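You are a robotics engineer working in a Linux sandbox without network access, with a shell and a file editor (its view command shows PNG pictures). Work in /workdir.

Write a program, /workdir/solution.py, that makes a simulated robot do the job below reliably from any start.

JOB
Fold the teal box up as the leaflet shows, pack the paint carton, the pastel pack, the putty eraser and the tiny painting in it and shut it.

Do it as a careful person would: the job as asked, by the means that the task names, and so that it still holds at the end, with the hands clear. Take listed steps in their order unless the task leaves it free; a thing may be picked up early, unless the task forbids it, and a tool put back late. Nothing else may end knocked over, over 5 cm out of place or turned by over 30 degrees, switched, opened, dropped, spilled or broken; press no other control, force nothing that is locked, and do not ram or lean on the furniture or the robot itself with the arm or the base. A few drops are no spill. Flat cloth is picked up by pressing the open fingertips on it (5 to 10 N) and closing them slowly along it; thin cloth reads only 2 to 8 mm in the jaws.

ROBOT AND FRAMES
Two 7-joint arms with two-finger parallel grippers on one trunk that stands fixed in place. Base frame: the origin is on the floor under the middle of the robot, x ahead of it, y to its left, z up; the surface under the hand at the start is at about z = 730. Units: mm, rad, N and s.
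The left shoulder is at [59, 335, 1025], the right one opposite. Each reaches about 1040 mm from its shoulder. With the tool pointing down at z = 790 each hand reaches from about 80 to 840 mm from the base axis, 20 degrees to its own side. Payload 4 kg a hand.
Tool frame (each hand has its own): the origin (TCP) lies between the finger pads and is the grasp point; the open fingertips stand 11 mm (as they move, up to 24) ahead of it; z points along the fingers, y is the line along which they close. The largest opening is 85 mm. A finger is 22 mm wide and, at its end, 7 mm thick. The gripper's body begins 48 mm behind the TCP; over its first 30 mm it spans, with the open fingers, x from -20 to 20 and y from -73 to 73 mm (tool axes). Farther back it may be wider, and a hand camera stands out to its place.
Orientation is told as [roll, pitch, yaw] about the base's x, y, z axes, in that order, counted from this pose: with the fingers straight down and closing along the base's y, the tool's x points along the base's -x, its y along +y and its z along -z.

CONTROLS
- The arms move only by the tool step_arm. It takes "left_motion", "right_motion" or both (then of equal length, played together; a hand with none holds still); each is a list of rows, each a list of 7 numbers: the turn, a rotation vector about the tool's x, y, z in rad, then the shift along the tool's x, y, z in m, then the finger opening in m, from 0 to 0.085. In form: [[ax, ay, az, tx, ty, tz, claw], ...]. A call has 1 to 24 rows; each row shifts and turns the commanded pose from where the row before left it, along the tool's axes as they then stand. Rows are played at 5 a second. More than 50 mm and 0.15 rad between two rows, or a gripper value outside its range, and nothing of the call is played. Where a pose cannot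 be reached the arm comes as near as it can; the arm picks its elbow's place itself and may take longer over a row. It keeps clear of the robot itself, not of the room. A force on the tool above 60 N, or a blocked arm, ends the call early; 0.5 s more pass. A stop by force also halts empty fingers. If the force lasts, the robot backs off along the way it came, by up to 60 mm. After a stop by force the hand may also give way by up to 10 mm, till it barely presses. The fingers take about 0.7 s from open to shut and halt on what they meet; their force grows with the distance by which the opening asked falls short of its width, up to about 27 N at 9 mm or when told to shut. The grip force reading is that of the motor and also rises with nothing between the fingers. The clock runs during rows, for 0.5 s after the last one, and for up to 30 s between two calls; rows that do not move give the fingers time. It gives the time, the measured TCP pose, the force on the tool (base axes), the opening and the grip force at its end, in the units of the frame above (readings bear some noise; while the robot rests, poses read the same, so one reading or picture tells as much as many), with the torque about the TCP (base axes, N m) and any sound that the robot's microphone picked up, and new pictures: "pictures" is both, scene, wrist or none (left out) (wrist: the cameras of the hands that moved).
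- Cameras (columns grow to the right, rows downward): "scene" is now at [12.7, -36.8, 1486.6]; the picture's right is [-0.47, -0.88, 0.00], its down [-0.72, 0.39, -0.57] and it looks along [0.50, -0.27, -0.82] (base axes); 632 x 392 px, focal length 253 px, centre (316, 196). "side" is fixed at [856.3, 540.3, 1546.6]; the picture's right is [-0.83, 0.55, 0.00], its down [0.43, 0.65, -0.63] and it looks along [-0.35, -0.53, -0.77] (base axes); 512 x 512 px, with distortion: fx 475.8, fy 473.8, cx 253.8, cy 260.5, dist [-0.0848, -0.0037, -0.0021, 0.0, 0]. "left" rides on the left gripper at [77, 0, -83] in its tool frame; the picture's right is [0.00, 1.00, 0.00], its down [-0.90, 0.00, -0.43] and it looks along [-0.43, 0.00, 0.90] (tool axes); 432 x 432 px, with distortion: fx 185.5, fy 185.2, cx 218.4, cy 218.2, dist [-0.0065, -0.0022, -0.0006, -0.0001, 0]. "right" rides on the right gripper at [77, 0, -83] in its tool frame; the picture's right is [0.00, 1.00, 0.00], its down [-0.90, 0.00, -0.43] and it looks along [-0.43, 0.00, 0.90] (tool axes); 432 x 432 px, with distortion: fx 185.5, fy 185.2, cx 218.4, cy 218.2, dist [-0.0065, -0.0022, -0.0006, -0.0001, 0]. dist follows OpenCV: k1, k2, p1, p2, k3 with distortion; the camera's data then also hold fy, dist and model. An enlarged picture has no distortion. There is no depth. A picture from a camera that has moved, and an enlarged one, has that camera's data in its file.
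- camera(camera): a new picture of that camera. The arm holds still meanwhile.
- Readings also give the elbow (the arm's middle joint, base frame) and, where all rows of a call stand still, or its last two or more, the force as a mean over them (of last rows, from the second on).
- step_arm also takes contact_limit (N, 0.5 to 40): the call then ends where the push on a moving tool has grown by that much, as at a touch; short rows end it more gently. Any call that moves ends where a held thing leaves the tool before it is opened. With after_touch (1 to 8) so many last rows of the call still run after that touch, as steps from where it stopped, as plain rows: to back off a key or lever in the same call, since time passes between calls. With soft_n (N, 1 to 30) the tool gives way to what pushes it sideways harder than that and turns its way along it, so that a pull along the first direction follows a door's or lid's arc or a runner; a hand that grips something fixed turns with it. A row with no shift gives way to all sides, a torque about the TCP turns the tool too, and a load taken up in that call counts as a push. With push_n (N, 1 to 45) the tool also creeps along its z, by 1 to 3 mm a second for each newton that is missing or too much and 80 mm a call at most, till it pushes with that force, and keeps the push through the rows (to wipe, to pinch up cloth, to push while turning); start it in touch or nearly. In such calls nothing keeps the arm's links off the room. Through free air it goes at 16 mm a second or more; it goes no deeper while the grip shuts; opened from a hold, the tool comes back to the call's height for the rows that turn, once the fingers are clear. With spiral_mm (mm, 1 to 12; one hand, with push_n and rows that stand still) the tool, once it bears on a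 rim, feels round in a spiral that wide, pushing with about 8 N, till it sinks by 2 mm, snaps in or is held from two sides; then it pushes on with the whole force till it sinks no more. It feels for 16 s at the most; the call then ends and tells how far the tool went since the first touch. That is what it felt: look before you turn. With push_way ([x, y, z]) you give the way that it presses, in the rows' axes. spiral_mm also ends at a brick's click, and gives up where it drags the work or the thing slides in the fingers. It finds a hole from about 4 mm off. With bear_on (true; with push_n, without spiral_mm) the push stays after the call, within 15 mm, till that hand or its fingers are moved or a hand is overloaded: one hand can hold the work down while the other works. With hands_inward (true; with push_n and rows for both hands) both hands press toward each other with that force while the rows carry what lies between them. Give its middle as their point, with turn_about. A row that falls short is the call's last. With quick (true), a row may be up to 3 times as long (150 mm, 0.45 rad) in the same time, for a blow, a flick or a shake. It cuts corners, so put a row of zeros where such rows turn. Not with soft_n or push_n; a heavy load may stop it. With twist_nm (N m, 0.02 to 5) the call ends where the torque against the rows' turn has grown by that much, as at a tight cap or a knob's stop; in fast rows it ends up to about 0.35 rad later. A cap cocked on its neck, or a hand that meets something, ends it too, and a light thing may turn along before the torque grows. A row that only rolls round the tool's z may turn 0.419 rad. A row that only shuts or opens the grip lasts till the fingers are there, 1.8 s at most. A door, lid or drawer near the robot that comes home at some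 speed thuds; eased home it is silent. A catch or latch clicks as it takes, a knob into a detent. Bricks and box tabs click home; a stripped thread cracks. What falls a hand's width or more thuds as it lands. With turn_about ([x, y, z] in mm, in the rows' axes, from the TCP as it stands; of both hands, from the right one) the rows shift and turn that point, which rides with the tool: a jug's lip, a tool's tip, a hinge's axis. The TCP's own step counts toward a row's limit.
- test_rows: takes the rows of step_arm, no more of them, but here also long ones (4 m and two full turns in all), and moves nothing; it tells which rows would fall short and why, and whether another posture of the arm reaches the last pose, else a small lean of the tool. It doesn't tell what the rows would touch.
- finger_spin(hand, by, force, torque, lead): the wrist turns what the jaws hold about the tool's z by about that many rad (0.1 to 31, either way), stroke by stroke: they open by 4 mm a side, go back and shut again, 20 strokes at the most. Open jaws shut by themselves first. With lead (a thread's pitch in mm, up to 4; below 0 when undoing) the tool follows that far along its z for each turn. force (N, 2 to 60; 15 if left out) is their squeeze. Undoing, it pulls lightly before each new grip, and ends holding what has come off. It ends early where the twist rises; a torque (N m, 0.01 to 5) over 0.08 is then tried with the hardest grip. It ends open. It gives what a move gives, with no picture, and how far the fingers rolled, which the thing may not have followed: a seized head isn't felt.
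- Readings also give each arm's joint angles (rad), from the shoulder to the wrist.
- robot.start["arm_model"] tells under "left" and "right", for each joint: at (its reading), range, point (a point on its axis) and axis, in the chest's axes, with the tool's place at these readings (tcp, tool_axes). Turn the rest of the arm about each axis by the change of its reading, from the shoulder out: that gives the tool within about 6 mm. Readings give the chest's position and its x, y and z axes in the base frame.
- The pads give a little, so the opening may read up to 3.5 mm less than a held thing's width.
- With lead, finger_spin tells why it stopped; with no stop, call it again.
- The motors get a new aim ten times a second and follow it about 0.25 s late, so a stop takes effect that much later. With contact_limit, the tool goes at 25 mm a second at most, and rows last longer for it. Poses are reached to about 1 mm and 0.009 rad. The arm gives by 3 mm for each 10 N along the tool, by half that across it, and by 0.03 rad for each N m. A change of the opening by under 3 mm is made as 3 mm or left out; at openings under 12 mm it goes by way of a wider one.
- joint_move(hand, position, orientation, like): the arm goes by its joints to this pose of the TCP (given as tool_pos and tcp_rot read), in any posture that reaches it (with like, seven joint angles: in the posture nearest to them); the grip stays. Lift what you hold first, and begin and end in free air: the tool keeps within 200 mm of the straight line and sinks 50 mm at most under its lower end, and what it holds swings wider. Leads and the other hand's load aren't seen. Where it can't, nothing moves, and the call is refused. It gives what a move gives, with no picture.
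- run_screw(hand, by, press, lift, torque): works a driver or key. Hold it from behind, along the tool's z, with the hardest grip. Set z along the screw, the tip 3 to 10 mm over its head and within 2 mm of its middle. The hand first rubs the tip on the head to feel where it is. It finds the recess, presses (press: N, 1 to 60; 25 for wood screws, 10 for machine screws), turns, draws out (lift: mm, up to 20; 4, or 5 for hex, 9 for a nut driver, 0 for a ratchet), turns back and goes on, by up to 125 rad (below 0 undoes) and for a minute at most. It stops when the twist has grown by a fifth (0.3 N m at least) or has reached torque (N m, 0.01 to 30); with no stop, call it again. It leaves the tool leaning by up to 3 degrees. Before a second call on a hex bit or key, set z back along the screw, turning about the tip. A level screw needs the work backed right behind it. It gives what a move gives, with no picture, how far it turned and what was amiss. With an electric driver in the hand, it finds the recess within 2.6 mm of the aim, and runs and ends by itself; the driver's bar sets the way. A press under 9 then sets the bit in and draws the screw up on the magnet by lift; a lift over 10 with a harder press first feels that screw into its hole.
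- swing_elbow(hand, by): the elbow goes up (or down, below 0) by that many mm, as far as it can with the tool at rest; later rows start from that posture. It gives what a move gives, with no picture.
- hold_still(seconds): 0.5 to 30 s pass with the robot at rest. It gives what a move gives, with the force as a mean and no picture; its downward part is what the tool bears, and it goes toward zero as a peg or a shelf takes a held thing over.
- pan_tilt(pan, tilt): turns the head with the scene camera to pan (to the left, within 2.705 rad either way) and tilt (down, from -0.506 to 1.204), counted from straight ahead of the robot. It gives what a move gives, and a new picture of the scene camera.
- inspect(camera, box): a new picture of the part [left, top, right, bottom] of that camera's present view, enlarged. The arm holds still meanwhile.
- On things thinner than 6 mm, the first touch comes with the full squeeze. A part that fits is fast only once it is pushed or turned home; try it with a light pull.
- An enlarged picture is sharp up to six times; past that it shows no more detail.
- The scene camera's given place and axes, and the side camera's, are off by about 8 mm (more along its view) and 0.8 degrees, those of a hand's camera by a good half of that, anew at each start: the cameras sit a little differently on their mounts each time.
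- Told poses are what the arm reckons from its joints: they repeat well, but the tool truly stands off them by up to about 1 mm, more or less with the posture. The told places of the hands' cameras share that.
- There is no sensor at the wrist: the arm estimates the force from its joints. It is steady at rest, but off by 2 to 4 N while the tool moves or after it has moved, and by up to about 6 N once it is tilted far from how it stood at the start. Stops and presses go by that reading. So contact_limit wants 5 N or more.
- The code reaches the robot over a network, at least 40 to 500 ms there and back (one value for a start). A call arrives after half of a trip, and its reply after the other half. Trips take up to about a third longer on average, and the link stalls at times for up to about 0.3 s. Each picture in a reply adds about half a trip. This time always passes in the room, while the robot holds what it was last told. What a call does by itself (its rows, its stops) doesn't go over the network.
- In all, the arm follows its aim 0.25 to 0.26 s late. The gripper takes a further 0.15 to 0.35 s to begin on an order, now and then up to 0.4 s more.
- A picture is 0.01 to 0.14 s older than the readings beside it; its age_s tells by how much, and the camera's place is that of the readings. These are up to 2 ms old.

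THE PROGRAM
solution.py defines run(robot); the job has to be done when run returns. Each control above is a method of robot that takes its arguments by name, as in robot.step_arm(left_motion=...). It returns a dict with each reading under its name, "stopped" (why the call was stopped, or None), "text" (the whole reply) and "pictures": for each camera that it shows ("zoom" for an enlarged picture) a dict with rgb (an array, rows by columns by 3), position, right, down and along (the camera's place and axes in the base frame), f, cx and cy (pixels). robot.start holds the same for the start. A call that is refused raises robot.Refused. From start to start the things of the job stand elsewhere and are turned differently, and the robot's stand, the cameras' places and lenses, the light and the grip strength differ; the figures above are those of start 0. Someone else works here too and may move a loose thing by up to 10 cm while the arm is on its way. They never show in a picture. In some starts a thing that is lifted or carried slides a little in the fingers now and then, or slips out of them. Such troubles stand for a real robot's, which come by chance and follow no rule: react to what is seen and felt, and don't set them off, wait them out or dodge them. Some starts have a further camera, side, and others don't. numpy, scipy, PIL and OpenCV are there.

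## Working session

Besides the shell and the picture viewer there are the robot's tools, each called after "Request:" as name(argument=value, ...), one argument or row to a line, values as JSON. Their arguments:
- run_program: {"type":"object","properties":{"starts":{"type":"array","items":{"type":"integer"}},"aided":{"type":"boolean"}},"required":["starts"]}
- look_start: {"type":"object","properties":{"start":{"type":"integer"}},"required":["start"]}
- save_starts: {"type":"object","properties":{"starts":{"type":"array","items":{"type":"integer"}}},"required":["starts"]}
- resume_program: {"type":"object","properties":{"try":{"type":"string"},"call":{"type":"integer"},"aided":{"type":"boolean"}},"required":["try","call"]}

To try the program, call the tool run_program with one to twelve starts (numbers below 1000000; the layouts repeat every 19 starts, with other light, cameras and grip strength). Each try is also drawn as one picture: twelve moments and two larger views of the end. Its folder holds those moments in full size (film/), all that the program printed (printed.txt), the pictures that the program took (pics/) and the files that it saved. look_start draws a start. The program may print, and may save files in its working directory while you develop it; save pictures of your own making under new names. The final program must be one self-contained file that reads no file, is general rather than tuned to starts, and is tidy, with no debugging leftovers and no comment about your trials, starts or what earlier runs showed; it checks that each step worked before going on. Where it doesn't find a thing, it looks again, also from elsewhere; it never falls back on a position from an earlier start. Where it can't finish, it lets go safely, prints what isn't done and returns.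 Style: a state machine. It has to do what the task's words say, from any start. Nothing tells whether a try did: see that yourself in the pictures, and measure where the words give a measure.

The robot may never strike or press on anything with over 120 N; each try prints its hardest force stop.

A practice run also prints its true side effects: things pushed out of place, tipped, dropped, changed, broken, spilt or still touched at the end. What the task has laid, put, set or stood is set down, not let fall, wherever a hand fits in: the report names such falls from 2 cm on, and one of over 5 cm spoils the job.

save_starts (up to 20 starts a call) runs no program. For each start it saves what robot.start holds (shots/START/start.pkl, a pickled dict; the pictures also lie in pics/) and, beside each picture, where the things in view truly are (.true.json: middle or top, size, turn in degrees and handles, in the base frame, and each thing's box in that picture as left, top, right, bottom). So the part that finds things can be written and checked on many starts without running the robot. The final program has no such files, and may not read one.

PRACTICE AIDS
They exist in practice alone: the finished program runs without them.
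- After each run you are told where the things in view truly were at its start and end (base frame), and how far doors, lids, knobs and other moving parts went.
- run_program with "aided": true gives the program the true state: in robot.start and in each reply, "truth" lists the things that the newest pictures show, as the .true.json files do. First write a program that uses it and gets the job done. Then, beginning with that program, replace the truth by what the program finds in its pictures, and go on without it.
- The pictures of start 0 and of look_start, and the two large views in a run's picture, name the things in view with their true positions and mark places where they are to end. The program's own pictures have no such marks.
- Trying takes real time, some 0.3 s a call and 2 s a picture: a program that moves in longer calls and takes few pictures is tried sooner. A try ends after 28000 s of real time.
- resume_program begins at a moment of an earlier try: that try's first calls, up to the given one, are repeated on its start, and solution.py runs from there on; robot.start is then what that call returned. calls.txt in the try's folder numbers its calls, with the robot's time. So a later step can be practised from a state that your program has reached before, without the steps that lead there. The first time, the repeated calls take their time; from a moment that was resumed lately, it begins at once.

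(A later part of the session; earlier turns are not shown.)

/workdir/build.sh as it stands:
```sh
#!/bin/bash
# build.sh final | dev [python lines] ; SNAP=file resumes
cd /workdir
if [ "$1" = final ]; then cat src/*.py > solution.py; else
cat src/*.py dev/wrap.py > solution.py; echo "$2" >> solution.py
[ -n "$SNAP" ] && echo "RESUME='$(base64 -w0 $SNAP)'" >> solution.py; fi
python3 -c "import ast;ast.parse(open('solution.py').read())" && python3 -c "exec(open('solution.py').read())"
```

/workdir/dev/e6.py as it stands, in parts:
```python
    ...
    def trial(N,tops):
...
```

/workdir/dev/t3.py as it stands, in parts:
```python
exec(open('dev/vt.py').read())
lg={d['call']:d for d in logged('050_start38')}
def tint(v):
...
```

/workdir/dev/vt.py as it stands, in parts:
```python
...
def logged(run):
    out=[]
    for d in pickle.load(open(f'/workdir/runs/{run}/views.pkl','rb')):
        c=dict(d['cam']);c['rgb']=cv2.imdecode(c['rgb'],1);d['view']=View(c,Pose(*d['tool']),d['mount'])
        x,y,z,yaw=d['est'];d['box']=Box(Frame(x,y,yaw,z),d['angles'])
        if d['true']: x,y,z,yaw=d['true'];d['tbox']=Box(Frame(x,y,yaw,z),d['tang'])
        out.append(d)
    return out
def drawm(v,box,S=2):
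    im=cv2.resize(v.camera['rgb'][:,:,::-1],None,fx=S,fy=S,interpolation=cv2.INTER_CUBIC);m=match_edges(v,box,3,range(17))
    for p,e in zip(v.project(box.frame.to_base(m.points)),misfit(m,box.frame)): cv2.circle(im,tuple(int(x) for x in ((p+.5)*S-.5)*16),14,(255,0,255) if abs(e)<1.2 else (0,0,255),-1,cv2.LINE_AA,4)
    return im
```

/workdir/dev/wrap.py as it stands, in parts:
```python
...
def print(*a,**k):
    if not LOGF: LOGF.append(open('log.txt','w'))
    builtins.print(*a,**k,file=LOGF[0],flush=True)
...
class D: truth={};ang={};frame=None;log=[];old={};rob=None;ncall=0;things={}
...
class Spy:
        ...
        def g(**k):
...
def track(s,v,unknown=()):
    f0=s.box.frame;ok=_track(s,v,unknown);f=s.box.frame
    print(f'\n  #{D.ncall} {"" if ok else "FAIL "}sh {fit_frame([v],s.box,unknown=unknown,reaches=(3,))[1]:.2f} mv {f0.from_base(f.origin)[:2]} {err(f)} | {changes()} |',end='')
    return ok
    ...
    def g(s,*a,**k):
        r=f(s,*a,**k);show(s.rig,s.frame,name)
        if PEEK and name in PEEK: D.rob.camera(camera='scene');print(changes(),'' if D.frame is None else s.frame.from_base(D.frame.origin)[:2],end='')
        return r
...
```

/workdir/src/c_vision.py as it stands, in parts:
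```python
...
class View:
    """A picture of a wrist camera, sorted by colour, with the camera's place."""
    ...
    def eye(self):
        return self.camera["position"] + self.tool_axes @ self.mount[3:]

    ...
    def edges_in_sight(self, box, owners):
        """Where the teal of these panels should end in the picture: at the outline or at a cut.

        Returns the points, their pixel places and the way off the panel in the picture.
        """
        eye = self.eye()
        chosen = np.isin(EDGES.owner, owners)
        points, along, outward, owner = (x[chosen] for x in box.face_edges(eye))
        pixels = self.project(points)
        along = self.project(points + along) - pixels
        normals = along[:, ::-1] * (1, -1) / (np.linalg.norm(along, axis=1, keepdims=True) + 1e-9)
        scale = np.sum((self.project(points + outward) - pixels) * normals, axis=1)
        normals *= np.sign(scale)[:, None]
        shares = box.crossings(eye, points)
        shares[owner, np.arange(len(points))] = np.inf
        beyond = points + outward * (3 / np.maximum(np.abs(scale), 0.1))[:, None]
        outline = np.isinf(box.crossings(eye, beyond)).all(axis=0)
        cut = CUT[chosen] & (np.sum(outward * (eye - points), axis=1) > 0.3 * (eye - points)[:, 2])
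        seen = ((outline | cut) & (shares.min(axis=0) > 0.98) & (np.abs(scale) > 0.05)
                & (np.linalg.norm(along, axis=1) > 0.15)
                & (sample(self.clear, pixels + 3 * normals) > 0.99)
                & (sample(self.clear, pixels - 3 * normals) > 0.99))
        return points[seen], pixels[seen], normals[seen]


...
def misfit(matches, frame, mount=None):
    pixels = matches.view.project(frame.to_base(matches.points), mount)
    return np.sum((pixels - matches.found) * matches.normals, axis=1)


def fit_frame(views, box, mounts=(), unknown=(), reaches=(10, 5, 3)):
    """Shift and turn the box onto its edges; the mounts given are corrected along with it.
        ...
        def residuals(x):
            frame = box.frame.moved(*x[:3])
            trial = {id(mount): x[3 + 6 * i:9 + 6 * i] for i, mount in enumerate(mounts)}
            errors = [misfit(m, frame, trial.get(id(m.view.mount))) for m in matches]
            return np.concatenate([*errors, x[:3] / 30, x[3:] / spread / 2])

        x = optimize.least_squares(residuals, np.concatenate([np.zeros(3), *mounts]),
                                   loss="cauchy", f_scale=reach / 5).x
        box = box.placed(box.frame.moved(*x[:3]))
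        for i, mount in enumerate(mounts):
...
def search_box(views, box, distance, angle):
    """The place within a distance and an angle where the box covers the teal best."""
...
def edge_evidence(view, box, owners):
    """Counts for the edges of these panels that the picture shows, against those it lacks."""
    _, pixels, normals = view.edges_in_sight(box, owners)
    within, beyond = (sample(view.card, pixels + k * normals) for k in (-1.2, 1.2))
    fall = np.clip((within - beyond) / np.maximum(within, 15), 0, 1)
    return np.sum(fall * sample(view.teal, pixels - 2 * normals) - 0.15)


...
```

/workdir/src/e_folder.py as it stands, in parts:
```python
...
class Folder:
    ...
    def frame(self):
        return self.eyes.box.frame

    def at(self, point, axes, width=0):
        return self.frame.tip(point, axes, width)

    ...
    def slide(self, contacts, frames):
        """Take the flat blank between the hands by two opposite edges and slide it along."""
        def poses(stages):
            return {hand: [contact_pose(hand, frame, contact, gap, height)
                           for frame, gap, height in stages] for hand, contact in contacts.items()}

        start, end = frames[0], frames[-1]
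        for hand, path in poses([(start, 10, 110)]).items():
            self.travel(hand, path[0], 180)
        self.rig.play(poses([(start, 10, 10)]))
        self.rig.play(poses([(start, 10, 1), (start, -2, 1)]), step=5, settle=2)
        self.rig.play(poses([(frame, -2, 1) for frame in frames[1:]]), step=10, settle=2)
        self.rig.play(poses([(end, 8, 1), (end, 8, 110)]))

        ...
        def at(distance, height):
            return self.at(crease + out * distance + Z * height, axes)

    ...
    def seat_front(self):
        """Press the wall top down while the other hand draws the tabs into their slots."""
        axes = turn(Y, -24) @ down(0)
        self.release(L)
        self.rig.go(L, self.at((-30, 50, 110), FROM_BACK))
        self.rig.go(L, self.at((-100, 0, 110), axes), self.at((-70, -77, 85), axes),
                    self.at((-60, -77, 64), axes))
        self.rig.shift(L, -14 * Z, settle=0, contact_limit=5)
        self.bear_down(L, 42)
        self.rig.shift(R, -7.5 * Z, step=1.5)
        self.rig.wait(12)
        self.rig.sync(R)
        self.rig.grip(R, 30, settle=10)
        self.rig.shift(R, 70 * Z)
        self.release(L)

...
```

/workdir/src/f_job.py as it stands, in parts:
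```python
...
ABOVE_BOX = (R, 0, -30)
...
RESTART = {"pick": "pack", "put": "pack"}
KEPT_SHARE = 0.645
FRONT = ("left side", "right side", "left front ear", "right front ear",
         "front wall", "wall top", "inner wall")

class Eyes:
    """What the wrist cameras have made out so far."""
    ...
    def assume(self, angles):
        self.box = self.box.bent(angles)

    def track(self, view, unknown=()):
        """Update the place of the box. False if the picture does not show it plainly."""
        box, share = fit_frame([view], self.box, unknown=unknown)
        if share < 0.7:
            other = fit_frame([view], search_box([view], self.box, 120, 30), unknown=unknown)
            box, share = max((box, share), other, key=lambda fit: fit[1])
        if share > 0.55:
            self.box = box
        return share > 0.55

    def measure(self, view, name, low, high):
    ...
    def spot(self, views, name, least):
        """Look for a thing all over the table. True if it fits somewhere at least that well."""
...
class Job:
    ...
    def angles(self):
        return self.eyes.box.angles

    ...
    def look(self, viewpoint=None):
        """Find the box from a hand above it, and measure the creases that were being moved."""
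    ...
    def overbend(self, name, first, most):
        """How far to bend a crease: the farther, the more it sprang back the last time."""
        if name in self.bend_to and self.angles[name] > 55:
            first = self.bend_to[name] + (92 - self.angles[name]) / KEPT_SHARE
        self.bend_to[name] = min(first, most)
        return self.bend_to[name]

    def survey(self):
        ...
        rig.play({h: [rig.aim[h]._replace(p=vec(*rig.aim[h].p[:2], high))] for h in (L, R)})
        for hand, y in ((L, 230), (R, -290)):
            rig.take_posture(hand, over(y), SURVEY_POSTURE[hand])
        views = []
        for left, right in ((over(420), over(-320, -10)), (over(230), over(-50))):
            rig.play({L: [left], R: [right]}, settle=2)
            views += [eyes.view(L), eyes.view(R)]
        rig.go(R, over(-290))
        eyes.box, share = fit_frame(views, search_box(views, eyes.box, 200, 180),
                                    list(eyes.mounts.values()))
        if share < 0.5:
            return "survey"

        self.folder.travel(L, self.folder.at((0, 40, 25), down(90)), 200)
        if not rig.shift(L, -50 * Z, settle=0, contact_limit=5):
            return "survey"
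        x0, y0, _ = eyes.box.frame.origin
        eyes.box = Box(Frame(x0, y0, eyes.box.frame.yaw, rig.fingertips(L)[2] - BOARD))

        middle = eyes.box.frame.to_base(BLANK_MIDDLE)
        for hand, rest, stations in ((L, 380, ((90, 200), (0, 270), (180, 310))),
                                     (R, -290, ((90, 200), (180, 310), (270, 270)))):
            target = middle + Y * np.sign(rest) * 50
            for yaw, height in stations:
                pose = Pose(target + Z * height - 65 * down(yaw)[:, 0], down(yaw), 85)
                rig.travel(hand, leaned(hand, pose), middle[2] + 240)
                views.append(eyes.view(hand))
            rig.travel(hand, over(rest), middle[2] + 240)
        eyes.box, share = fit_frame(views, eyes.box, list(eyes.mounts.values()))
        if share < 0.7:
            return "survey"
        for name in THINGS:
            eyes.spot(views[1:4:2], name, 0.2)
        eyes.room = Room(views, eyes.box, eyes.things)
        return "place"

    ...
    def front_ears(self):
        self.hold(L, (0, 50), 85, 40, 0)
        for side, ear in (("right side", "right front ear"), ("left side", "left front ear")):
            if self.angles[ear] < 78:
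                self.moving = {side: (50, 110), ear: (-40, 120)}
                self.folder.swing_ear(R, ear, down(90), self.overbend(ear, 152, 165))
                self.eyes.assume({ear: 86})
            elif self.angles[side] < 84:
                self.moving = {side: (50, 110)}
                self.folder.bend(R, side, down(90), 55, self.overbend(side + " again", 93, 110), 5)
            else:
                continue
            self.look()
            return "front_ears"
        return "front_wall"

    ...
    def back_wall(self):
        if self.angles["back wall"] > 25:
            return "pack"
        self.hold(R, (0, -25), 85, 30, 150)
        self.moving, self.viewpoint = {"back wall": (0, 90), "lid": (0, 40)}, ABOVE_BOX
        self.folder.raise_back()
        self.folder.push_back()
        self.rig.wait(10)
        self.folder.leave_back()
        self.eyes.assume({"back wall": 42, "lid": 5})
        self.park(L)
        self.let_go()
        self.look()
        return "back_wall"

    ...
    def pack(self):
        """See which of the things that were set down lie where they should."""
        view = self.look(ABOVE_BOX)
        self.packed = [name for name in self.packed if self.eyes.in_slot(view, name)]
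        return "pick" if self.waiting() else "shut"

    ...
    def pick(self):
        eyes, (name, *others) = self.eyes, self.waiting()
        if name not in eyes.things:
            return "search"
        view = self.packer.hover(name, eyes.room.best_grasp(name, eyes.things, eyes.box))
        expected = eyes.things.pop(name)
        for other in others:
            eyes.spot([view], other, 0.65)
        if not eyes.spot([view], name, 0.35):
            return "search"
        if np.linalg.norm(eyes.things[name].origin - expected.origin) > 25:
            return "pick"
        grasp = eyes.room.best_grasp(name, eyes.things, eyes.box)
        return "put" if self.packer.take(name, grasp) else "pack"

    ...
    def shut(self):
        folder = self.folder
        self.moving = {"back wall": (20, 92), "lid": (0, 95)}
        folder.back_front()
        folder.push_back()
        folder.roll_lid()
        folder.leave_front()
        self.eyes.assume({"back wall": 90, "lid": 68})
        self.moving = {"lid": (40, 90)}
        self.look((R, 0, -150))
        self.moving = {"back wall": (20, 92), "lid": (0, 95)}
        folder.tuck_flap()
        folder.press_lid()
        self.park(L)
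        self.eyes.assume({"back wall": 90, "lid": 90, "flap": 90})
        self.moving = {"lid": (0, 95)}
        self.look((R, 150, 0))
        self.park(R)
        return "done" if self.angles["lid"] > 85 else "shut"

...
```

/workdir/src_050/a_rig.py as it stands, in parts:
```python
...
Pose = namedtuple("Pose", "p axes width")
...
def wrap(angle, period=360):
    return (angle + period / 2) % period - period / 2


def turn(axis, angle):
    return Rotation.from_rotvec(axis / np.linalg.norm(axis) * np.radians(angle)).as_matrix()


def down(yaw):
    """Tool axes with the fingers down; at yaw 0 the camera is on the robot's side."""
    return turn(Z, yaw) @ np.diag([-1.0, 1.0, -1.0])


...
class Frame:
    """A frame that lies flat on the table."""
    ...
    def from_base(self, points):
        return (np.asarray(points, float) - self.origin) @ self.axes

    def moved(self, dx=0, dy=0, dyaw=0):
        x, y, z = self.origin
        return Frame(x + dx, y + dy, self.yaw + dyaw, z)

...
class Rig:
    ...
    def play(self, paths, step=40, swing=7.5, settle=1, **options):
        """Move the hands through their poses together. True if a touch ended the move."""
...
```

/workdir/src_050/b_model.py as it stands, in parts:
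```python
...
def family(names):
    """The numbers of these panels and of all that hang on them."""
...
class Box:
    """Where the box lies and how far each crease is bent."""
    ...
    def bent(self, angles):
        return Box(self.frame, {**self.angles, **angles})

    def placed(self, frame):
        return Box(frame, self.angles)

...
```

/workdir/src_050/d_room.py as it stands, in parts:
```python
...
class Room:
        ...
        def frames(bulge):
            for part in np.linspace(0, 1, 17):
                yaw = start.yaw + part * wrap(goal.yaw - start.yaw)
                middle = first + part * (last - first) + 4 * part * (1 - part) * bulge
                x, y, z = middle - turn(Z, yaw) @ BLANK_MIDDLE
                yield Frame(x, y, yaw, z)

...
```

View /workdir/pics/t4.png

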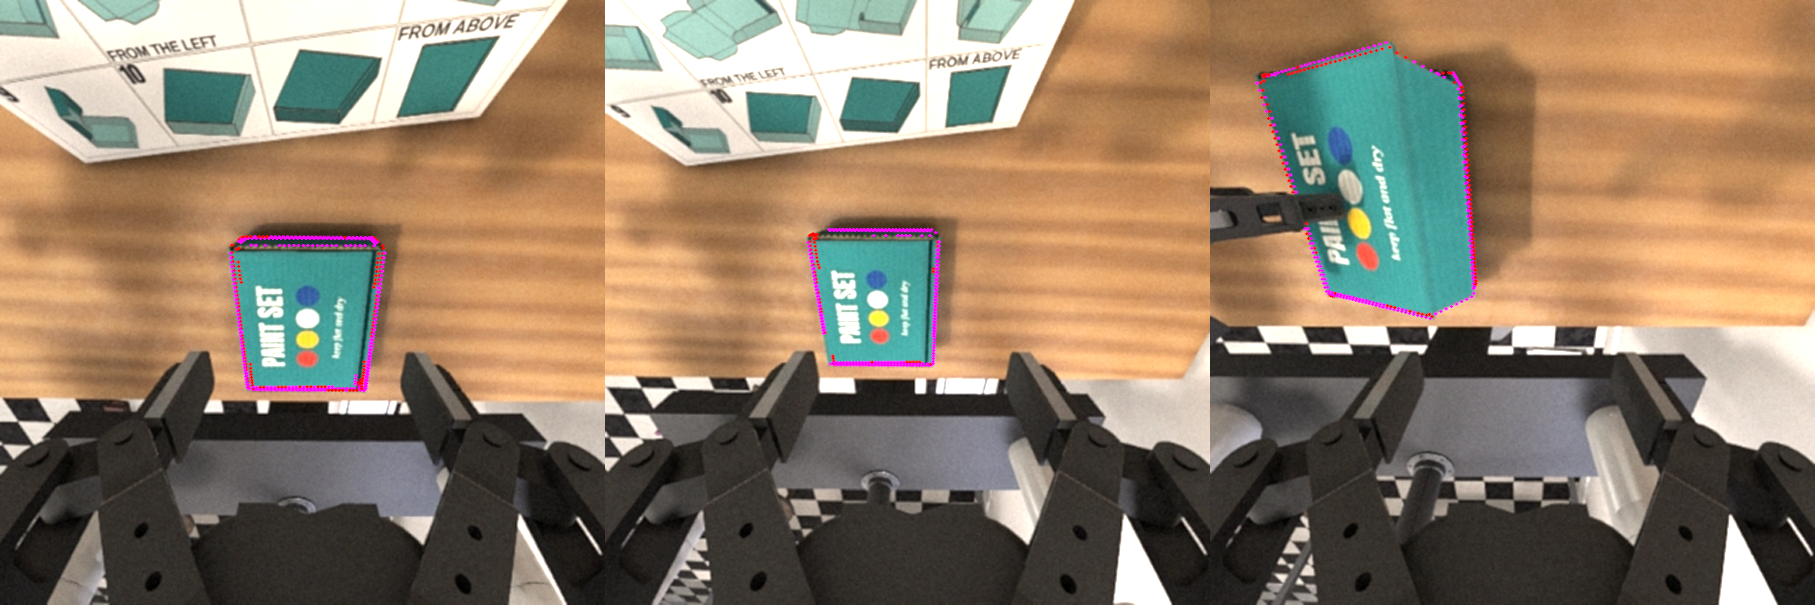

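```bash
cd /workdir; cat > dev/t4.py <<'EOF'
exec(open('dev/vt.py').read())
lg={d['call']:d for d in logged('051_start40')}
ims=[]
for c in (353,417):
    d=lg[c]
    tb=d['tbox'].bent({'back wall':42,'lid':0})
    print(c,d['tang'],d['box'].angles)
    for b in (tb,d['box']):
        ims.append(drawm(d['view'],b,2.5)[100:800,:900])
    print(c,fit_frame([d['view']],tb,reaches=(3,))[1], fit_frame([d['view']],d['box'])[1])
cv2.imwrite('pics/t4.png',cv2.convertScaleAbs(np.vstack([np.hstack(ims[:2]),np.hstack(ims[2:])]),alpha=1.5))
EOF
python3 dev/t4.py
```

```text
353 {'right front ear': 89.6, 'right side': 89.2, 'front wall': 89.4, 'wall top': 90.6, 'inner wall': 88.5, 'right back ear': 90.1, 'back wall': 90.5, 'left front ear': 89.6, 'left side': 89.2, 'right wing': 93.8, 'flap': 47.5, 'lid': 0.1, 'left wing': 94.0, 'left back ear': 88.8} {'floor': 0.0, 'front wall': np.float64(87.5), 'wall top': 90, 'inner wall': 90, 'back wall': np.float64(38.0), 'lid': np.float64(5.0), 'flap': np.float64(42.0), 'left side': 90, 'left front ear': 90, 'left back ear': np.float64(88.0), 'left wing': np.float64(94.5), 'left tab': 0.0, 'right side': 90, 'right front ear': 90, 'right back ear': np.float64(85.0), 'right wing': np.float64(94.0), 'right tab': 0.0}
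353 0.706959706959707 0.6426116838487973
417 {'right front ear': 89.6, 'right side': 89.2, 'front wall': 89.4, 'wall top': 90.6, 'inner wall': 88.5, 'right back ear': 87.3, 'back wall': 42.4, 'left front ear': 89.6, 'left side': 89.2, 'right wing': 93.8, 'flap': 47.5, 'lid': 0.1, 'left wing': 94.0, 'left back ear': 88.8} {'floor': 0.0, 'front wall': np.float64(87.5), 'wall top': 90, 'inner wall': 90, 'back wall': np.float64(38.0), 'lid': np.float64(5.0), 'flap': np.float64(42.0), 'left side': 90, 'left front ear': 90, 'left back ear': np.float64(88.0), 'left wing': np.float64(94.5), 'left tab': 0.0, 'right side': 90, 'right front ear': 90, 'right back ear': np.float64(85.0), 'right wing': np.float64(94.0), 'right tab': 0.0}
417 0.6863468634686347 0.6280701754385964
```

View /workdir/pics/t4.png

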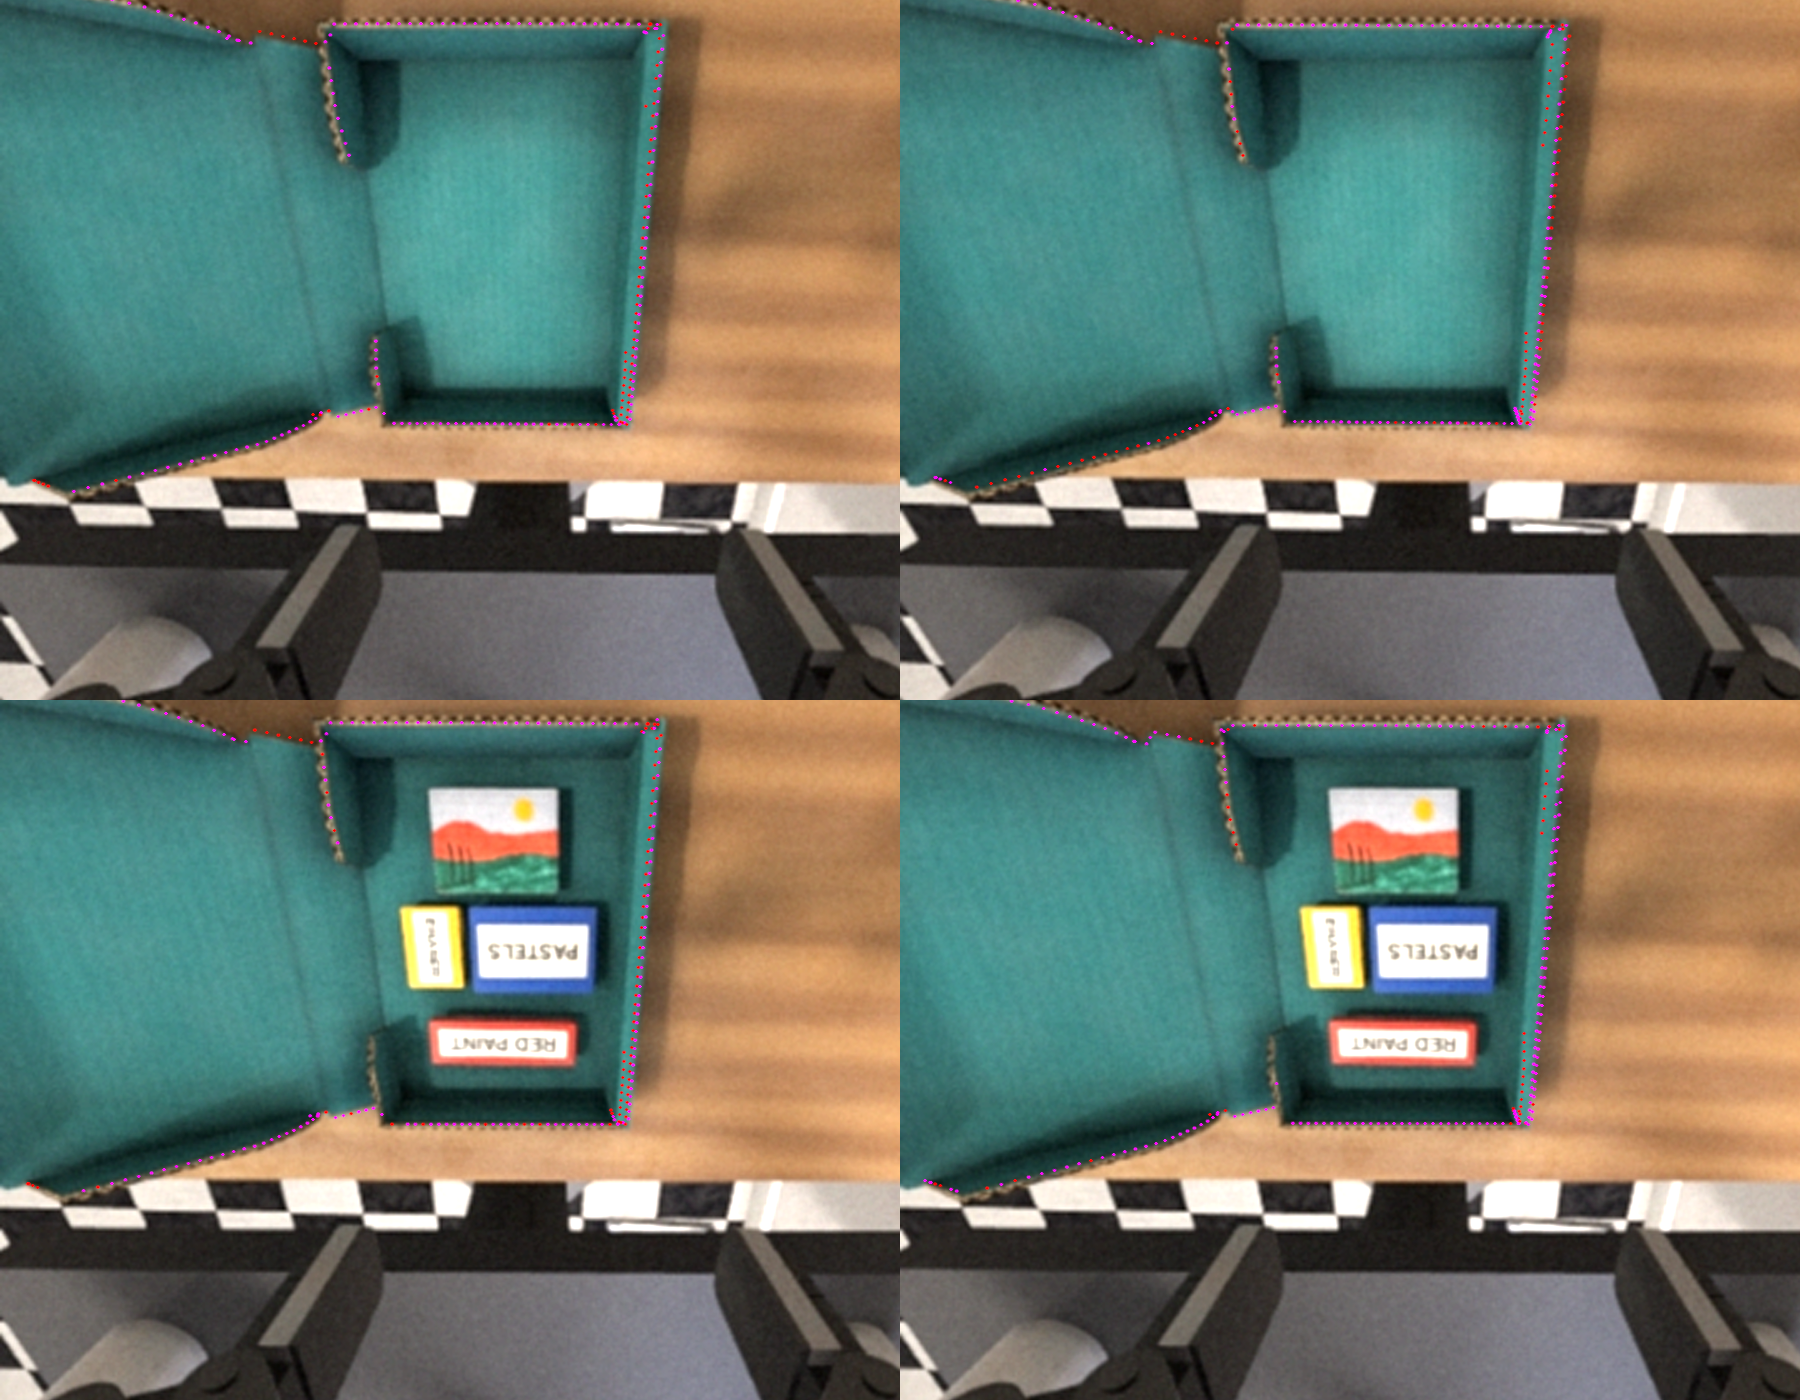

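```bash
cd /workdir; cat > dev/t5.py <<'EOF'
import sys
src=open('dev/vt.py').read()
exec(src)
code=open('src/c_vision.py').read()
LG={r:logged(r) for r in ('051_start40','051_start41','051_start49')}
for thr in ('0.98','0.993','0.999'):
    ns=dict(globals());exec(code.replace('> 0.98)','> '+thr+')'),ns);View.edges_in_sight=ns['View'].edges_in_sight
    res={}
    for r,lg in LG.items():
        for d,n in zip(lg,lg[1:]):
            if d['state'] in('survey','pick','put','search') or not d['true']: continue
            b=Box(d['tbox'].frame.moved(2,-2,1),n['box'].angles)
            if d['state']=='shut': b=Box(b.frame,d['tang'])
            f,s=fit_frame([d['view']],b)
            res.setdefault(d['state'],[]).append((s,*d['tbox'].frame.from_base(f.frame.origin)[:2],wrap(f.frame.yaw-d['tbox'].frame.yaw)))
    print(thr)
    for k,v in res.items():
        v=np.array(v);print(f'  {k:12} n{len(v)} share min {v[:,0].min():.2f} med {np.median(v[:,0]):.2f} err mean {v[:,1:].mean(0)} max {np.abs(v[:,1:]).max(0)}')
EOF
time python3 dev/t5.py
```

```text
0.98
  place        n5 share min 0.98 med 1.00 err mean [-0.05 -0.16 -0.06] max [0.54 0.92 0.33]
  sides        n27 share min 0.91 med 0.96 err mean [-0.02 -0.11  0.07] max [0.62 1.37 0.46]
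  front_ears   n18 share min 0.75 med 0.87 err mean [-0.22 -0.2   0.06] max [1.07 0.76 0.28]
  front_wall   n9 share min 0.37 med 0.75 err mean [1.7  0.06 0.49] max [4.94 0.88 1.44]
  back_ears    n12 share min 0.73 med 0.76 err mean [-0.11 -0.09  0.  ] max [0.59 0.94 0.24]
  wings        n26 share min 0.81 med 0.91 err mean [-0.   -0.23  0.03] max [1.69 1.03 0.48]
  flap         n9 share min 0.77 med 0.82 err mean [ 0.05 -0.08  0.24] max [1.1  0.8  0.61]
  back_wall    n10 share min 0.34 med 0.60 err mean [0.24 0.26 0.13] max [1.68 2.41 0.77]
  pack         n17 share min 0.11 med 0.56 err mean [ 1.5  -1.08  0.63] max [10.27 15.34  8.85]
  shut         n15 share min 0.53 med 0.61 err mean [-1.7   0.3   0.01] max [13.52  1.4   0.29]
  recover      n1 share min 0.96 med 0.96 err mean [0.56 0.28 0.17] max [0.56 0.28 0.17]
0.993
  place        n5 share min 0.98 med 1.00 err mean [-0.05 -0.16 -0.06] max [0.54 0.92 0.33]
  sides        n27 share min 0.91 med 0.96 err mean [-0.02 -0.11  0.07] max [0.62 1.37 0.46]
  front_ears   n18 share min 0.75 med 0.87 err mean [-0.22 -0.2   0.06] max [1.07 0.76 0.28]
  front_wall   n9 share min 0.37 med 0.75 err mean [1.69 0.07 0.49] max [4.92 0.88 1.43]
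  back_ears    n12 share min 0.72 med 0.77 err mean [-0.22 -0.09 -0.02] max [0.77 0.94 0.28]
  wings        n26 share min 0.83 med 0.91 err mean [ 0.   -0.23  0.03] max [1.69 1.03 0.48]
  flap         n9 share min 0.78 med 0.82 err mean [ 0.08 -0.08  0.25] max [1.11 0.8  0.61]
  back_wall    n10 share min 0.33 med 0.60 err mean [0.21 0.26 0.11] max [1.68 2.41 0.68]
  pack         n17 share min 0.14 med 0.56 err mean [ 1.37 -1.2   0.52] max [10.24 15.92  8.31]
  shut         n15 share min 0.56 med 0.64 err mean [-1.68  0.38  0.  ] max [13.52  1.33  0.32]
  recover      n1 share min 0.96 med 0.96 err mean [0.56 0.28 0.17] max [0.56 0.28 0.17]
0.999
  place        n5 share min 0.98 med 1.00 err mean [-0.05 -0.16 -0.06] max [0.54 0.92 0.33]
  sides        n27 share min 0.91 med 0.96 err mean [-0.02 -0.11  0.07] max [0.62 1.37 0.46]
  front_ears   n18 share min 0.75 med 0.87 err mean [-0.22 -0.2   0.06] max [1.07 0.76 0.28]
  front_wall   n9 share min 0.37 med 0.75 err mean [1.68 0.2  0.48] max [4.79 0.88 1.42]
  back_ears    n12 share min 0.72 med 0.77 err mean [-0.24 -0.11 -0.03] max [0.74 0.94 0.27]
  wings        n26 share min 0.83 med 0.91 err mean [ 0.   -0.23  0.03] max [1.71 1.02 0.48]
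  flap         n9 share min 0.79 med 0.83 err mean [ 0.06 -0.08  0.24] max [1.09 0.81 0.61]
  back_wall    n10 share min 0.32 med 0.60 err mean [0.17 0.22 0.09] max [1.67 2.41 0.61]
  pack         n17 share min 0.10 med 0.56 err mean [ 1.3  -1.38  0.54] max [10.39 16.69  8.44]
  shut         n15 share min 0.62 med 0.67 err mean [-1.65  0.2   0.01] max [13.53  0.74  0.22]
  recover      n1 share min 0.96 med 0.96 err mean [0.56 0.28 0.17] max [0.56 0.28 0.17]
real	0m21.760s
user	0m20.280s
sys	0m1.676s
```

```bash
cd /workdir; sed -i 's/(shares.min(axis=0) > 0.98)/(shares.min(axis=0) > 0.999)/' src/c_vision.py; cat > dev/t5.py <<'EOF'
exec(open('dev/vt.py').read())
AB=lambda n:{'lid':'LID','flap':'FL'}.get(n) or ''.join(w[0] for w in n.split()).upper()+('g' if 'wing' in n else '')
LG={r:logged(r) for r in ('051_start40','051_start41','051_start49')}
for r,lg in LG.items():
    for d,n in zip(lg,lg[1:]):
        if d['state'] in('survey','pick','put','search','shut') or not d['true']: continue
        b=Box(d['tbox'].frame.moved(2,-2,1),n['box'].angles)
        f,s=fit_frame([d['view']],b)
        if s<0.62:
            print(r,d['call'],d['state'],f'{s:.2f}',d['tbox'].frame.from_base(f.frame.origin)[:2],' '.join(f"{AB(k)} {a:.0f}/{d['tang'].get(k,0):.0f}" for k,a in b.angles.items() if abs(a-d['tang'].get(k,0))>3))
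EOF
python3 dev/t5.py; grep -A12 "== front_wall" runs/051_start41/log.txt | cut -c1-200 | head -30
```

```text
051_start40 173 front_wall 0.41 [3.66 0.11] FW 90/35 WT 90/2 IW 90/-0 LS 90/87 LFE 90/86 RS 90/84 RFE 90/84
051_start40 330 back_wall 0.35 [ 0.17 -0.66] BW 42/0 LID 5/0
051_start40 417 pack 0.24 [ 10.39 -16.69] BW 90/42 LID 68/0 FL 42/48
051_start41 199 front_wall 0.37 [4.79 0.39] FW 90/35 WT 90/1 IW 90/-0 LFE 90/86 RS 90/84 RFE 90/83
051_start41 348 back_wall 0.34 [-0.77  1.02] FW 86/89 BW 42/0 LID 5/0
051_start41 369 back_wall 0.55 [1.05 1.07] FW 86/89 BW 42/90 LID 5/0 FL 42/47 RBE 86/90
051_start41 373 pack 0.54 [1.06 1.2 ] FW 86/89 BW 42/90 LID 6/0 FL 42/47 RBE 86/90
051_start41 391 pack 0.55 [1.22 1.11] FW 86/89 LID 6/0 FL 42/47
051_start41 407 pack 0.54 [1.14 1.35] FW 86/89 LID 6/0 FL 42/47
051_start41 426 pack 0.56 [1.18 1.43] FW 86/89 LID 6/0 FL 42/47
051_start41 442 pack 0.18 [ 0.14 -6.37] FW 86/89 BW 90/42 LID 68/0 FL 42/47
051_start49 174 front_wall 0.40 [4.26 0.67] FW 90/36 WT 90/2 IW 90/-0 LS 90/86 LFE 90/85 RS 90/85 RFE 90/86
051_start49 337 back_wall 0.32 [0.26 0.35] BW 42/0 LID 5/0
051_start49 358 back_wall 0.56 [ 1.67 -0.16] BW 45/84 LID 5/16 FL 42/48
051_start49 360 pack 0.59 [ 1.58 -0.25] BW 45/84 LID 5/16 FL 42/48
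051_start49 376 pack 0.57 [1.62 0.21] BW 45/41 LID 5/16 FL 42/48
051_start49 392 pack 0.56 [1.68 0.15] BW 45/41 LID 5/16 FL 42/48
051_start49 408 pack 0.55 [1.64 0.07] BW 45/41 LID 5/16 FL 42/48
051_start49 424 pack 0.10 [-0.73 -7.81] BW 90/41 LID 68/16 FL 42/48
== front_wall #175 t434
   lift (5.6,0.0 F2,-1) (-0.7,0.1 F7,4) (-1.1,0.1 F12,5) (-1.9,-0.1 F17,6) (-2.3,-0.1 F19,6) (-2.8,-0.1 F20,6) (-53.8,41.3 F3,10)
  #188 sh 0.94 mv [0.6 1.3] err [0.3 0.1] 0.1 |  | IW 42/-0?
== front_wall #188 t459
        pinch #193 l [ 0.1 49.6  8.8] F[-2.4  4.  38.7] w86 el491 | r [   0.2 -136.9   12.2] F[ 2.1 -3.4  2.5] w3 el-87 | 
  raise_front #197 l [ 0.2 49.3  8.8] F[-2.1  3.8 38.4] w86 el491 | r [  0.  -99.6 123.9] F[ 1.7 -2.  -1.6] w51 el-17 | 
  #199 sh 0.91 mv [ 0.9 -0.4] err [0.7 0.1] 0.4 | FW=35 | FW 40/35 IW 42/-0?
== front_wall #199 t486
   roll_front #206 l [-0.4 49.8  8.6] F[-2.   4.1 40.9] w86 el491 | r [ 46.8 -79.2  19.5] F[-0.9 -2.1 10.2] w9 el-52 | LFE=90 FW=91 WT=58 IW=122 RS=88 RFE=90 [-0.5 -0.1]
   NOTE 216 heard: click, click

   seat_front #219 l [-60.2 -77.9  85.6] F[-0.2  2.2 -1.6] w0 el85 | r [ 47.5 -78.1  82.3] F[ 0.6 -0.9 -2.8] w30 el-69 | WT=85 IW=94 [ 0.1 -0.3]
  #223 sh 0.76 mv [1.1 0.5] err [1.  0.8] 0.2 |  | FW 86/89
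== front_wall #223 t553
  press_front #229 l [  3.1 399.1 261.7] F[-0.1  0.4 -1.9] w85 el506 | r [ -0.1 -78.6  79.9] F[ 1.2 -3.9 -0.1] w0 el-23 | LS=89 WT=90 IW=90 RS=89 [-0.8 -0.6]
== back_ears #230 t576
  #233 sh 0.72 mv [-1.1 -0.5] err [-0.4  0.2] -0.1 |  |
  #237 sh 0.72 mv [1.5 0.6] err [0.4 0.7] 0.2 |  |
  #246 sh 0.73 mv [0.9 0.8] err [0.2 0.5] 0.1 | RBE=87 | RBE 86/87
== back_ears #246 t619
  #255 sh 0.74 mv [-0.1  1. ] err [-0.7  0.7] -0.3 | LBE=86 | LBE 86/86
== back_ears #255 t649
== wings #255 t649
  #261 sh 0.88 mv [ 1.1 -0.6] err [1.  0.5] 0.5 |  |
  #265 sh 0.94 mv [0.5 1. ] err [1.5 0.4] 0.4 |  |
   lift (4.3,-0.2 F1,0) (-1.3,0.0 F5,3) (-2.4,0.0 F10,0) (-2.9,0.9 F15,-1) (-3.1,1.6 F18,-2) (-3.5,1.9 F20,-1) (-29.0,37.1 F9,9)
```

```bash
cd /workdir; cat > dev/t6.py <<'EOF'
exec(open('dev/vt.py').read())
AB=lambda n:{'lid':'LID','flap':'FL'}.get(n) or ''.join(w[0] for w in n.split()).upper()+('g' if 'wing' in n else '')
for r in ('050_start38','051_start40','051_start41','051_start49'):
    lg=logged(r)
    for d in lg:
        if d['state']!='shut' or d['tang']['lid']<90: continue
        v=d['view'];b=d['box'].bent({'back wall':88,'lid':93,'flap':86}).placed(d['tbox'].frame.moved(2,-2,1))
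        b,s=fit_frame([v],b)
        print(r,d['call'],f'{s:.2f}',d['tbox'].frame.from_base(b.frame.origin)[:2],'eye',b.frame.from_base(v.eye()).round())
        A=(30,45,60,70,76,80,84,86,88,90,92,94)
        print('   fam',np.array([edge_evidence(v,b.bent({'lid':a}),family(['lid'])) for a in A]).round())
        print('   all',np.array([edge_evidence(v,b.bent({'lid':a}),range(17)) for a in A]).round())
EOF
python3 dev/t6.py
```

```text
050_start38 488 0.81 [ 0.46 -0.86] eye [174.   1. 335.]
   fam [10. 11. 33. 33. 22. 25. 30. 35. 45. 57. 54. 40.]
   all [110. 109. 115. 131. 121. 140. 145. 150. 163. 179. 186. 173.]
051_start40 450 0.77 [-0.13  1.18] eye [167.  -1. 327.]
   fam [14. 15. 37. 39. 23. 27. 32. 37. 48. 61. 58. 43.]
   all [120. 117. 126. 143. 128. 130. 150. 156. 169. 188. 195. 181.]
051_start40 452 0.84 [0.13 1.07] eye [166. -50. 382.]
   fam [ 5.  6. 12. 16. 17. 22. 29. 36. 48. 55. 50. 39.]
   all [103.  98. 102. 106. 108. 124. 133. 141. 154. 168. 172. 161.]
051_start40 454 0.59 [-13.59   0.74] eye [ 180. -110.  411.]
   fam [ 9. 13. 10. 10. 10. 10. 10. 10. 10. 10. 10. 12.]
   all [57. 61. 60. 60. 59. 71. 71. 71. 71. 70. 68. 70.]
051_start40 468 0.58 [-0.61  1.3 ] eye [   7. -150.  327.]
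   fam [-14. -15.   1.   9.  16.  22.  37.  51.  60.  63.  41.  36.]
   all [ 46.  35.  42.  49.  58.  66.  95. 112. 127. 141. 120. 115.]
051_start40 470 0.68 [-1.01  0.53] eye [   6. -200.  381.]
   fam [-17. -21.  13.  23.  33.  44.  63.  73.  78.  74.  54.  43.]
   all [ 70.  55.  79.  91. 101. 128. 153. 166. 182. 185. 165. 154.]
051_start40 472 0.72 [-0.77  0.76] eye [   7. -260.  412.]
   fam [-12.   6.  15.  30.  40.  54.  74.  82.  80.  77.  73.  53.]
   all [ 76.  87.  86. 101. 111. 145. 169. 183. 191. 194. 190. 170.]
051_start40 491 0.79 [0.39 0.97] eye [169.  -2. 327.]
   fam [14. 15. 38. 40. 24. 28. 34. 39. 49. 63. 59. 43.]
   all [122. 119. 128. 144. 130. 132. 154. 159. 172. 191. 199. 183.]
051_start41 475 0.83 [1.17 1.75] eye [164.  -1. 321.]
   fam [10. 11. 31. 31. 20. 22. 26. 30. 40. 52. 56. 42.]
   all [108. 104. 111. 127. 116. 117. 137. 142. 153. 170. 184. 170.]
051_start41 477 0.87 [1.06 1.48] eye [164. -50. 377.]
   fam [ 3.  3.  8. 11. 14. 17. 23. 28. 39. 49. 49. 37.]
   all [ 95.  91.  94.  96. 101. 115. 121. 127. 139. 155. 163. 152.]
051_start49 458 0.80 [1.77 0.79] eye [168.  -2. 325.]
   fam [10. 11. 30. 31. 19. 23. 28. 32. 40. 48. 55. 41.]
   all [103. 102. 108. 123. 112. 114. 134. 139. 148. 161. 176. 162.]
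051_start49 460 0.85 [1.78 0.61] eye [168. -52. 380.]
   fam [ 0.  2.  7.  8. 11. 16. 22. 27. 32. 42. 46. 36.]
   all [ 92.  88.  92.  93.  97. 112. 118. 124. 131. 146. 158. 148.]
051_start49 462 0.58 [-13.02   0.8 ] eye [ 183. -112.  410.]
   fam [10. 10.  8.  8.  8.  8.  8.  8.  8.  8.  8.  9.]
   all [53. 54. 52. 53. 52. 63. 63. 64. 64. 63. 61. 61.]
051_start49 476 0.58 [0.79 0.78] eye [   8. -154.  325.]
   fam [-13. -17.  -1.   6.  11.  17.  27.  34.  41.  45.  34.  29.]
   all [ 33.  20.  31.  37.  44.  51.  72.  81.  93. 104.  93.  89.]
051_start49 478 0.68 [0.09 0.92] eye [   8. -202.  380.]
   fam [-17. -21.   6.  15.  23.  30.  40.  48.  57.  58.  46.  36.]
   all [ 46.  35.  56.  66.  75.  95. 108. 118. 133. 139. 127. 117.]
051_start49 480 0.72 [-0.78  0.8 ] eye [  10. -262.  409.]
   fam [-12.  -6.   4.  18.  26.  35.  49.  56.  60.  62.  62.  41.]
   all [ 51.  52.  57.  71.  80. 103. 121. 131. 140. 146. 146. 125.]
```

```bash
cd /workdir; python3 - <<'EOF'
import re
def sub(f,a,b):
    s=open(f).read(); assert s.count(a)==1,(f,a,s.count(a)); open(f,'w').write(s.replace(a,b))
# robust fit with firm priors
sub('src/c_vision.py','''            errors = [misfit(m, frame, trial.get(id(m.view.mount))) for m in matches]
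            return np.concatenate([*errors, x[:3] / 30, x[3:] / spread / 2])

        x = optimize.least_squares(residuals, np.concatenate([np.zeros(3), *mounts]),
                                   loss="cauchy", f_scale=reach / 5).x
''','''            errors = np.hstack([misfit(m, frame, trial.get(id(m.view.mount))) for m in matches])
            damped = np.sign(errors) * reach / 5 * np.sqrt(np.log1p((5 * errors / reach) ** 2))
            return np.concatenate([damped, x[:3] / 30, x[3:] / spread / 2])

        x = optimize.least_squares(residuals, np.concatenate([np.zeros(3), *mounts]),
                                   max_nfev=30).x
''')
sub('src/f_job.py','''    def track(self, view, unknown=()):
        """Update the place of the box. False if the picture does not show it plainly."""
        box, share = fit_frame([view], self.box, unknown=unknown)
        if share < 0.7:
            other = fit_frame([view], search_box([view], self.box, 120, 30), unknown=unknown)
            box, share = max((box, share), other, key=lambda fit: fit[1])
        if share > 0.55:
            self.box = box
        return share > 0.55
''','''    def calibrate(self, views, box):
        """Fit the blank and, afresh, the way the cameras sit. Returns how well it fits."""
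        for mount in self.mounts.values():
            mount[:] = 0
        self.box, share = fit_frame(views, box, list(self.mounts.values()))
        return share

    def find_blank(self, views):
        """Find the flat blank, whichever way it is turned. Returns how well it fits."""
        height = self.box.frame.origin[2]
        guesses = [search_box(views, Box(Frame(470, 30, yaw, height)), 200, 40)
                   for yaw in (0, 90, 180, 270)]
        return self.calibrate(views, max(guesses, key=lambda box: self.calibrate(views, box)))

    def track(self, view, unknown=()):
        """Update the place of the box. False if the picture does not show it plainly."""
        def fits(box):
            return [fit_frame([view], box, unknown=names) for names in {(), tuple(unknown)}]

        options = fits(self.box)
        if max(share for _, share in options) < 0.7:
            options += fits(search_box([view], self.box, 120, 30))
        box, share = max(options, key=lambda fit: fit[1])
        if share > 0.5:
            self.box = box
        return share > 0.5
''')
sub('src/f_job.py','''        eyes.box, share = fit_frame(views, search_box(views, eyes.box, 200, 180),
                                    list(eyes.mounts.values()))
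        if share < 0.5:
''','''        if eyes.find_blank(views) < 0.6:
''')
sub('src/f_job.py','''        eyes.box, share = fit_frame(views, eyes.box, list(eyes.mounts.values()))
        if share < 0.7:
''','''        if eyes.calibrate(views, eyes.box) < 0.7:
''')
sub('src/f_job.py','''        if name in self.bend_to and self.angles[name] > 55:
            first = self.bend_to[name] + (92 - self.angles[name]) / KEPT_SHARE
        self.bend_to[name] = min(first, most)
        return self.bend_to[name]
''','''        key = name, first
        if key in self.bend_to and self.angles[name] > 55:
            first = self.bend_to[key] + (92 - self.angles[name]) / KEPT_SHARE
        self.bend_to[key] = min(first, most)
        return self.bend_to[key]
''')
sub('src/f_job.py','self.overbend(side + " again", 93, 110)','self.overbend(side, 95, 112)')
sub('src/f_job.py','''        self.eyes.assume({"back wall": 90, "lid": 90, "flap": 90})''','''        self.eyes.assume({"back wall": 88, "lid": 92, "flap": 86})''')
sub('src/f_job.py','''        view = self.look(ABOVE_BOX)
''','''        self.moving = RAISED
        view = self.look(ABOVE_BOX)
''')
sub('src/f_job.py','''self.moving, self.viewpoint = {"back wall": (0, 90), "lid": (0, 40)}, ABOVE_BOX''','''self.moving, self.viewpoint = RAISED, ABOVE_BOX''')
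sub('src/f_job.py','''KEPT_SHARE = 0.645
''','''KEPT_SHARE = 0.645
RAISED = {"back wall": (0, 90), "lid": (0, 40)}
''')
sub('src/f_job.py','eyes.spot([view], name, 0.35)','eyes.spot([view], name, 0.45)')
sub('src/e_folder.py','''        axes = turn(Y, -24) @ down(0)
''','''        axes = turn(X + Y, -25) @ down(45)
''')
sub('src/e_folder.py','''self.at((-70, -77, 85), axes),
                    self.at((-60, -77, 64), axes))''','''self.at((-60, -81.5, 85), axes),
                    self.at((-50, -81.5, 64), axes))''')
sub('src/e_folder.py','''        self.rig.play(poses([(start, 10, 1), (start, -2, 1)]), step=5, settle=2)
        self.rig.play(poses([(frame, -2, 1) for frame in frames[1:]]), step=10, settle=2)
        self.rig.play(poses([(end, 8, 1), (end, 8, 110)]))''','''        self.rig.play(poses([(start, 10, -1), (start, -3, -1)]), step=5, settle=2)
        self.rig.play(poses([(frame, -3, -1) for frame in frames[1:]]), step=10, settle=2)
        self.rig.play(poses([(end, 8, 0), (end, 8, 110)]))''')
sub('dev/wrap.py','''    f0=s.box.frame;ok=''','''    D.log[-1]['unknown']=dict(unknown)
    f0=s.box.frame;ok=''')
sub('dev/wrap.py','''{fit_frame([v],s.box,unknown=unknown,reaches=(3,))[1]:.2f}''','''{max(fit_frame([v],s.box,unknown=x,reaches=(3,))[1] for x in ((),unknown)):.2f}''')
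EOF
cat > dev/t7.py <<'EOF'
exec(open('dev/vt.py').read())
import sys
for r in sys.argv[1:]:
    lg=logged(r)
    sv=[d for d in lg if d['state']=='survey']
    e=Eyes(None)
    views=[View(d['view'].camera,Pose(*d['tool']),e.mounts[d['hand']]) for d in sv[:4]]
    t=time.time()
    gs=[search_box(views, Box(Frame(470, 30, yaw, 730)), 200, 40) for yaw in (0,90,180,270)]
    t1=time.time()-t
    print(r,[f'{g.frame.yaw:.0f}:{e.calibrate(views,g):.2f}' for g in gs],f'{t1:.1f} {time.time()-t:.1f}s')
    s=e.find_blank(views);tb=sv[3]['tbox'].frame
    print('   ',f'{s:.2f}',tb.from_base(e.box.frame.origin)[:2],wrap(e.box.frame.yaw-tb.yaw).round(2),e.mounts)
EOF
python3 dev/t7.py 051_start39 051_start40 051_start41 051_start49; python3 dev/t5.py | wc -l
```

```text
051_start39 ['-33:0.34', '139:0.92', '147:0.92', '319:0.34'] 2.6 3.7s
    0.92 [ 6.68 -4.32] 0.19 {'left': array([-0.11,  0.03, -0.3 , -5.77,  5.29, -6.7 ]), 'right': array([-0.29, -0.37,  0.11, -2.07, -5.12,  8.73])}
051_start40 ['24:0.93', '41:0.33', '206:0.35', '221:0.34'] 2.2 3.5s
    0.93 [4.06 0.58] 0.05 {'left': array([  0.56,  -0.01,  -0.65,  -9.9 ,   2.96, -10.  ]), 'right': array([ 0.41, -0.45, -0.25, -3.64, -3.32,  1.66])}
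051_start41 ['23:0.94', '41:0.45', '204:0.32', '221:0.29'] 2.3 3.6s
    0.94 [1.97 0.46] 0.2 {'left': array([ 0.5 , -0.15, -0.39, -4.03,  1.46, -2.98]), 'right': array([-0.1 , -0.5 ,  0.33, -5.92, -1.67,  6.45])}
051_start49 ['-3:0.97', '139:0.13', '177:0.36', '221:0.12'] 2.1 3.3s
    0.97 [0.68 2.67] -0.14 {'left': array([-0.22,  0.07,  0.46, -1.78,  0.69, -3.75]), 'right': array([-0.59,  0.15,  0.13, -2.33, -0.86,  3.8 ])}
19
```

```bash
cd /workdir; ./build.sh dev
```

```text
(no output)
```

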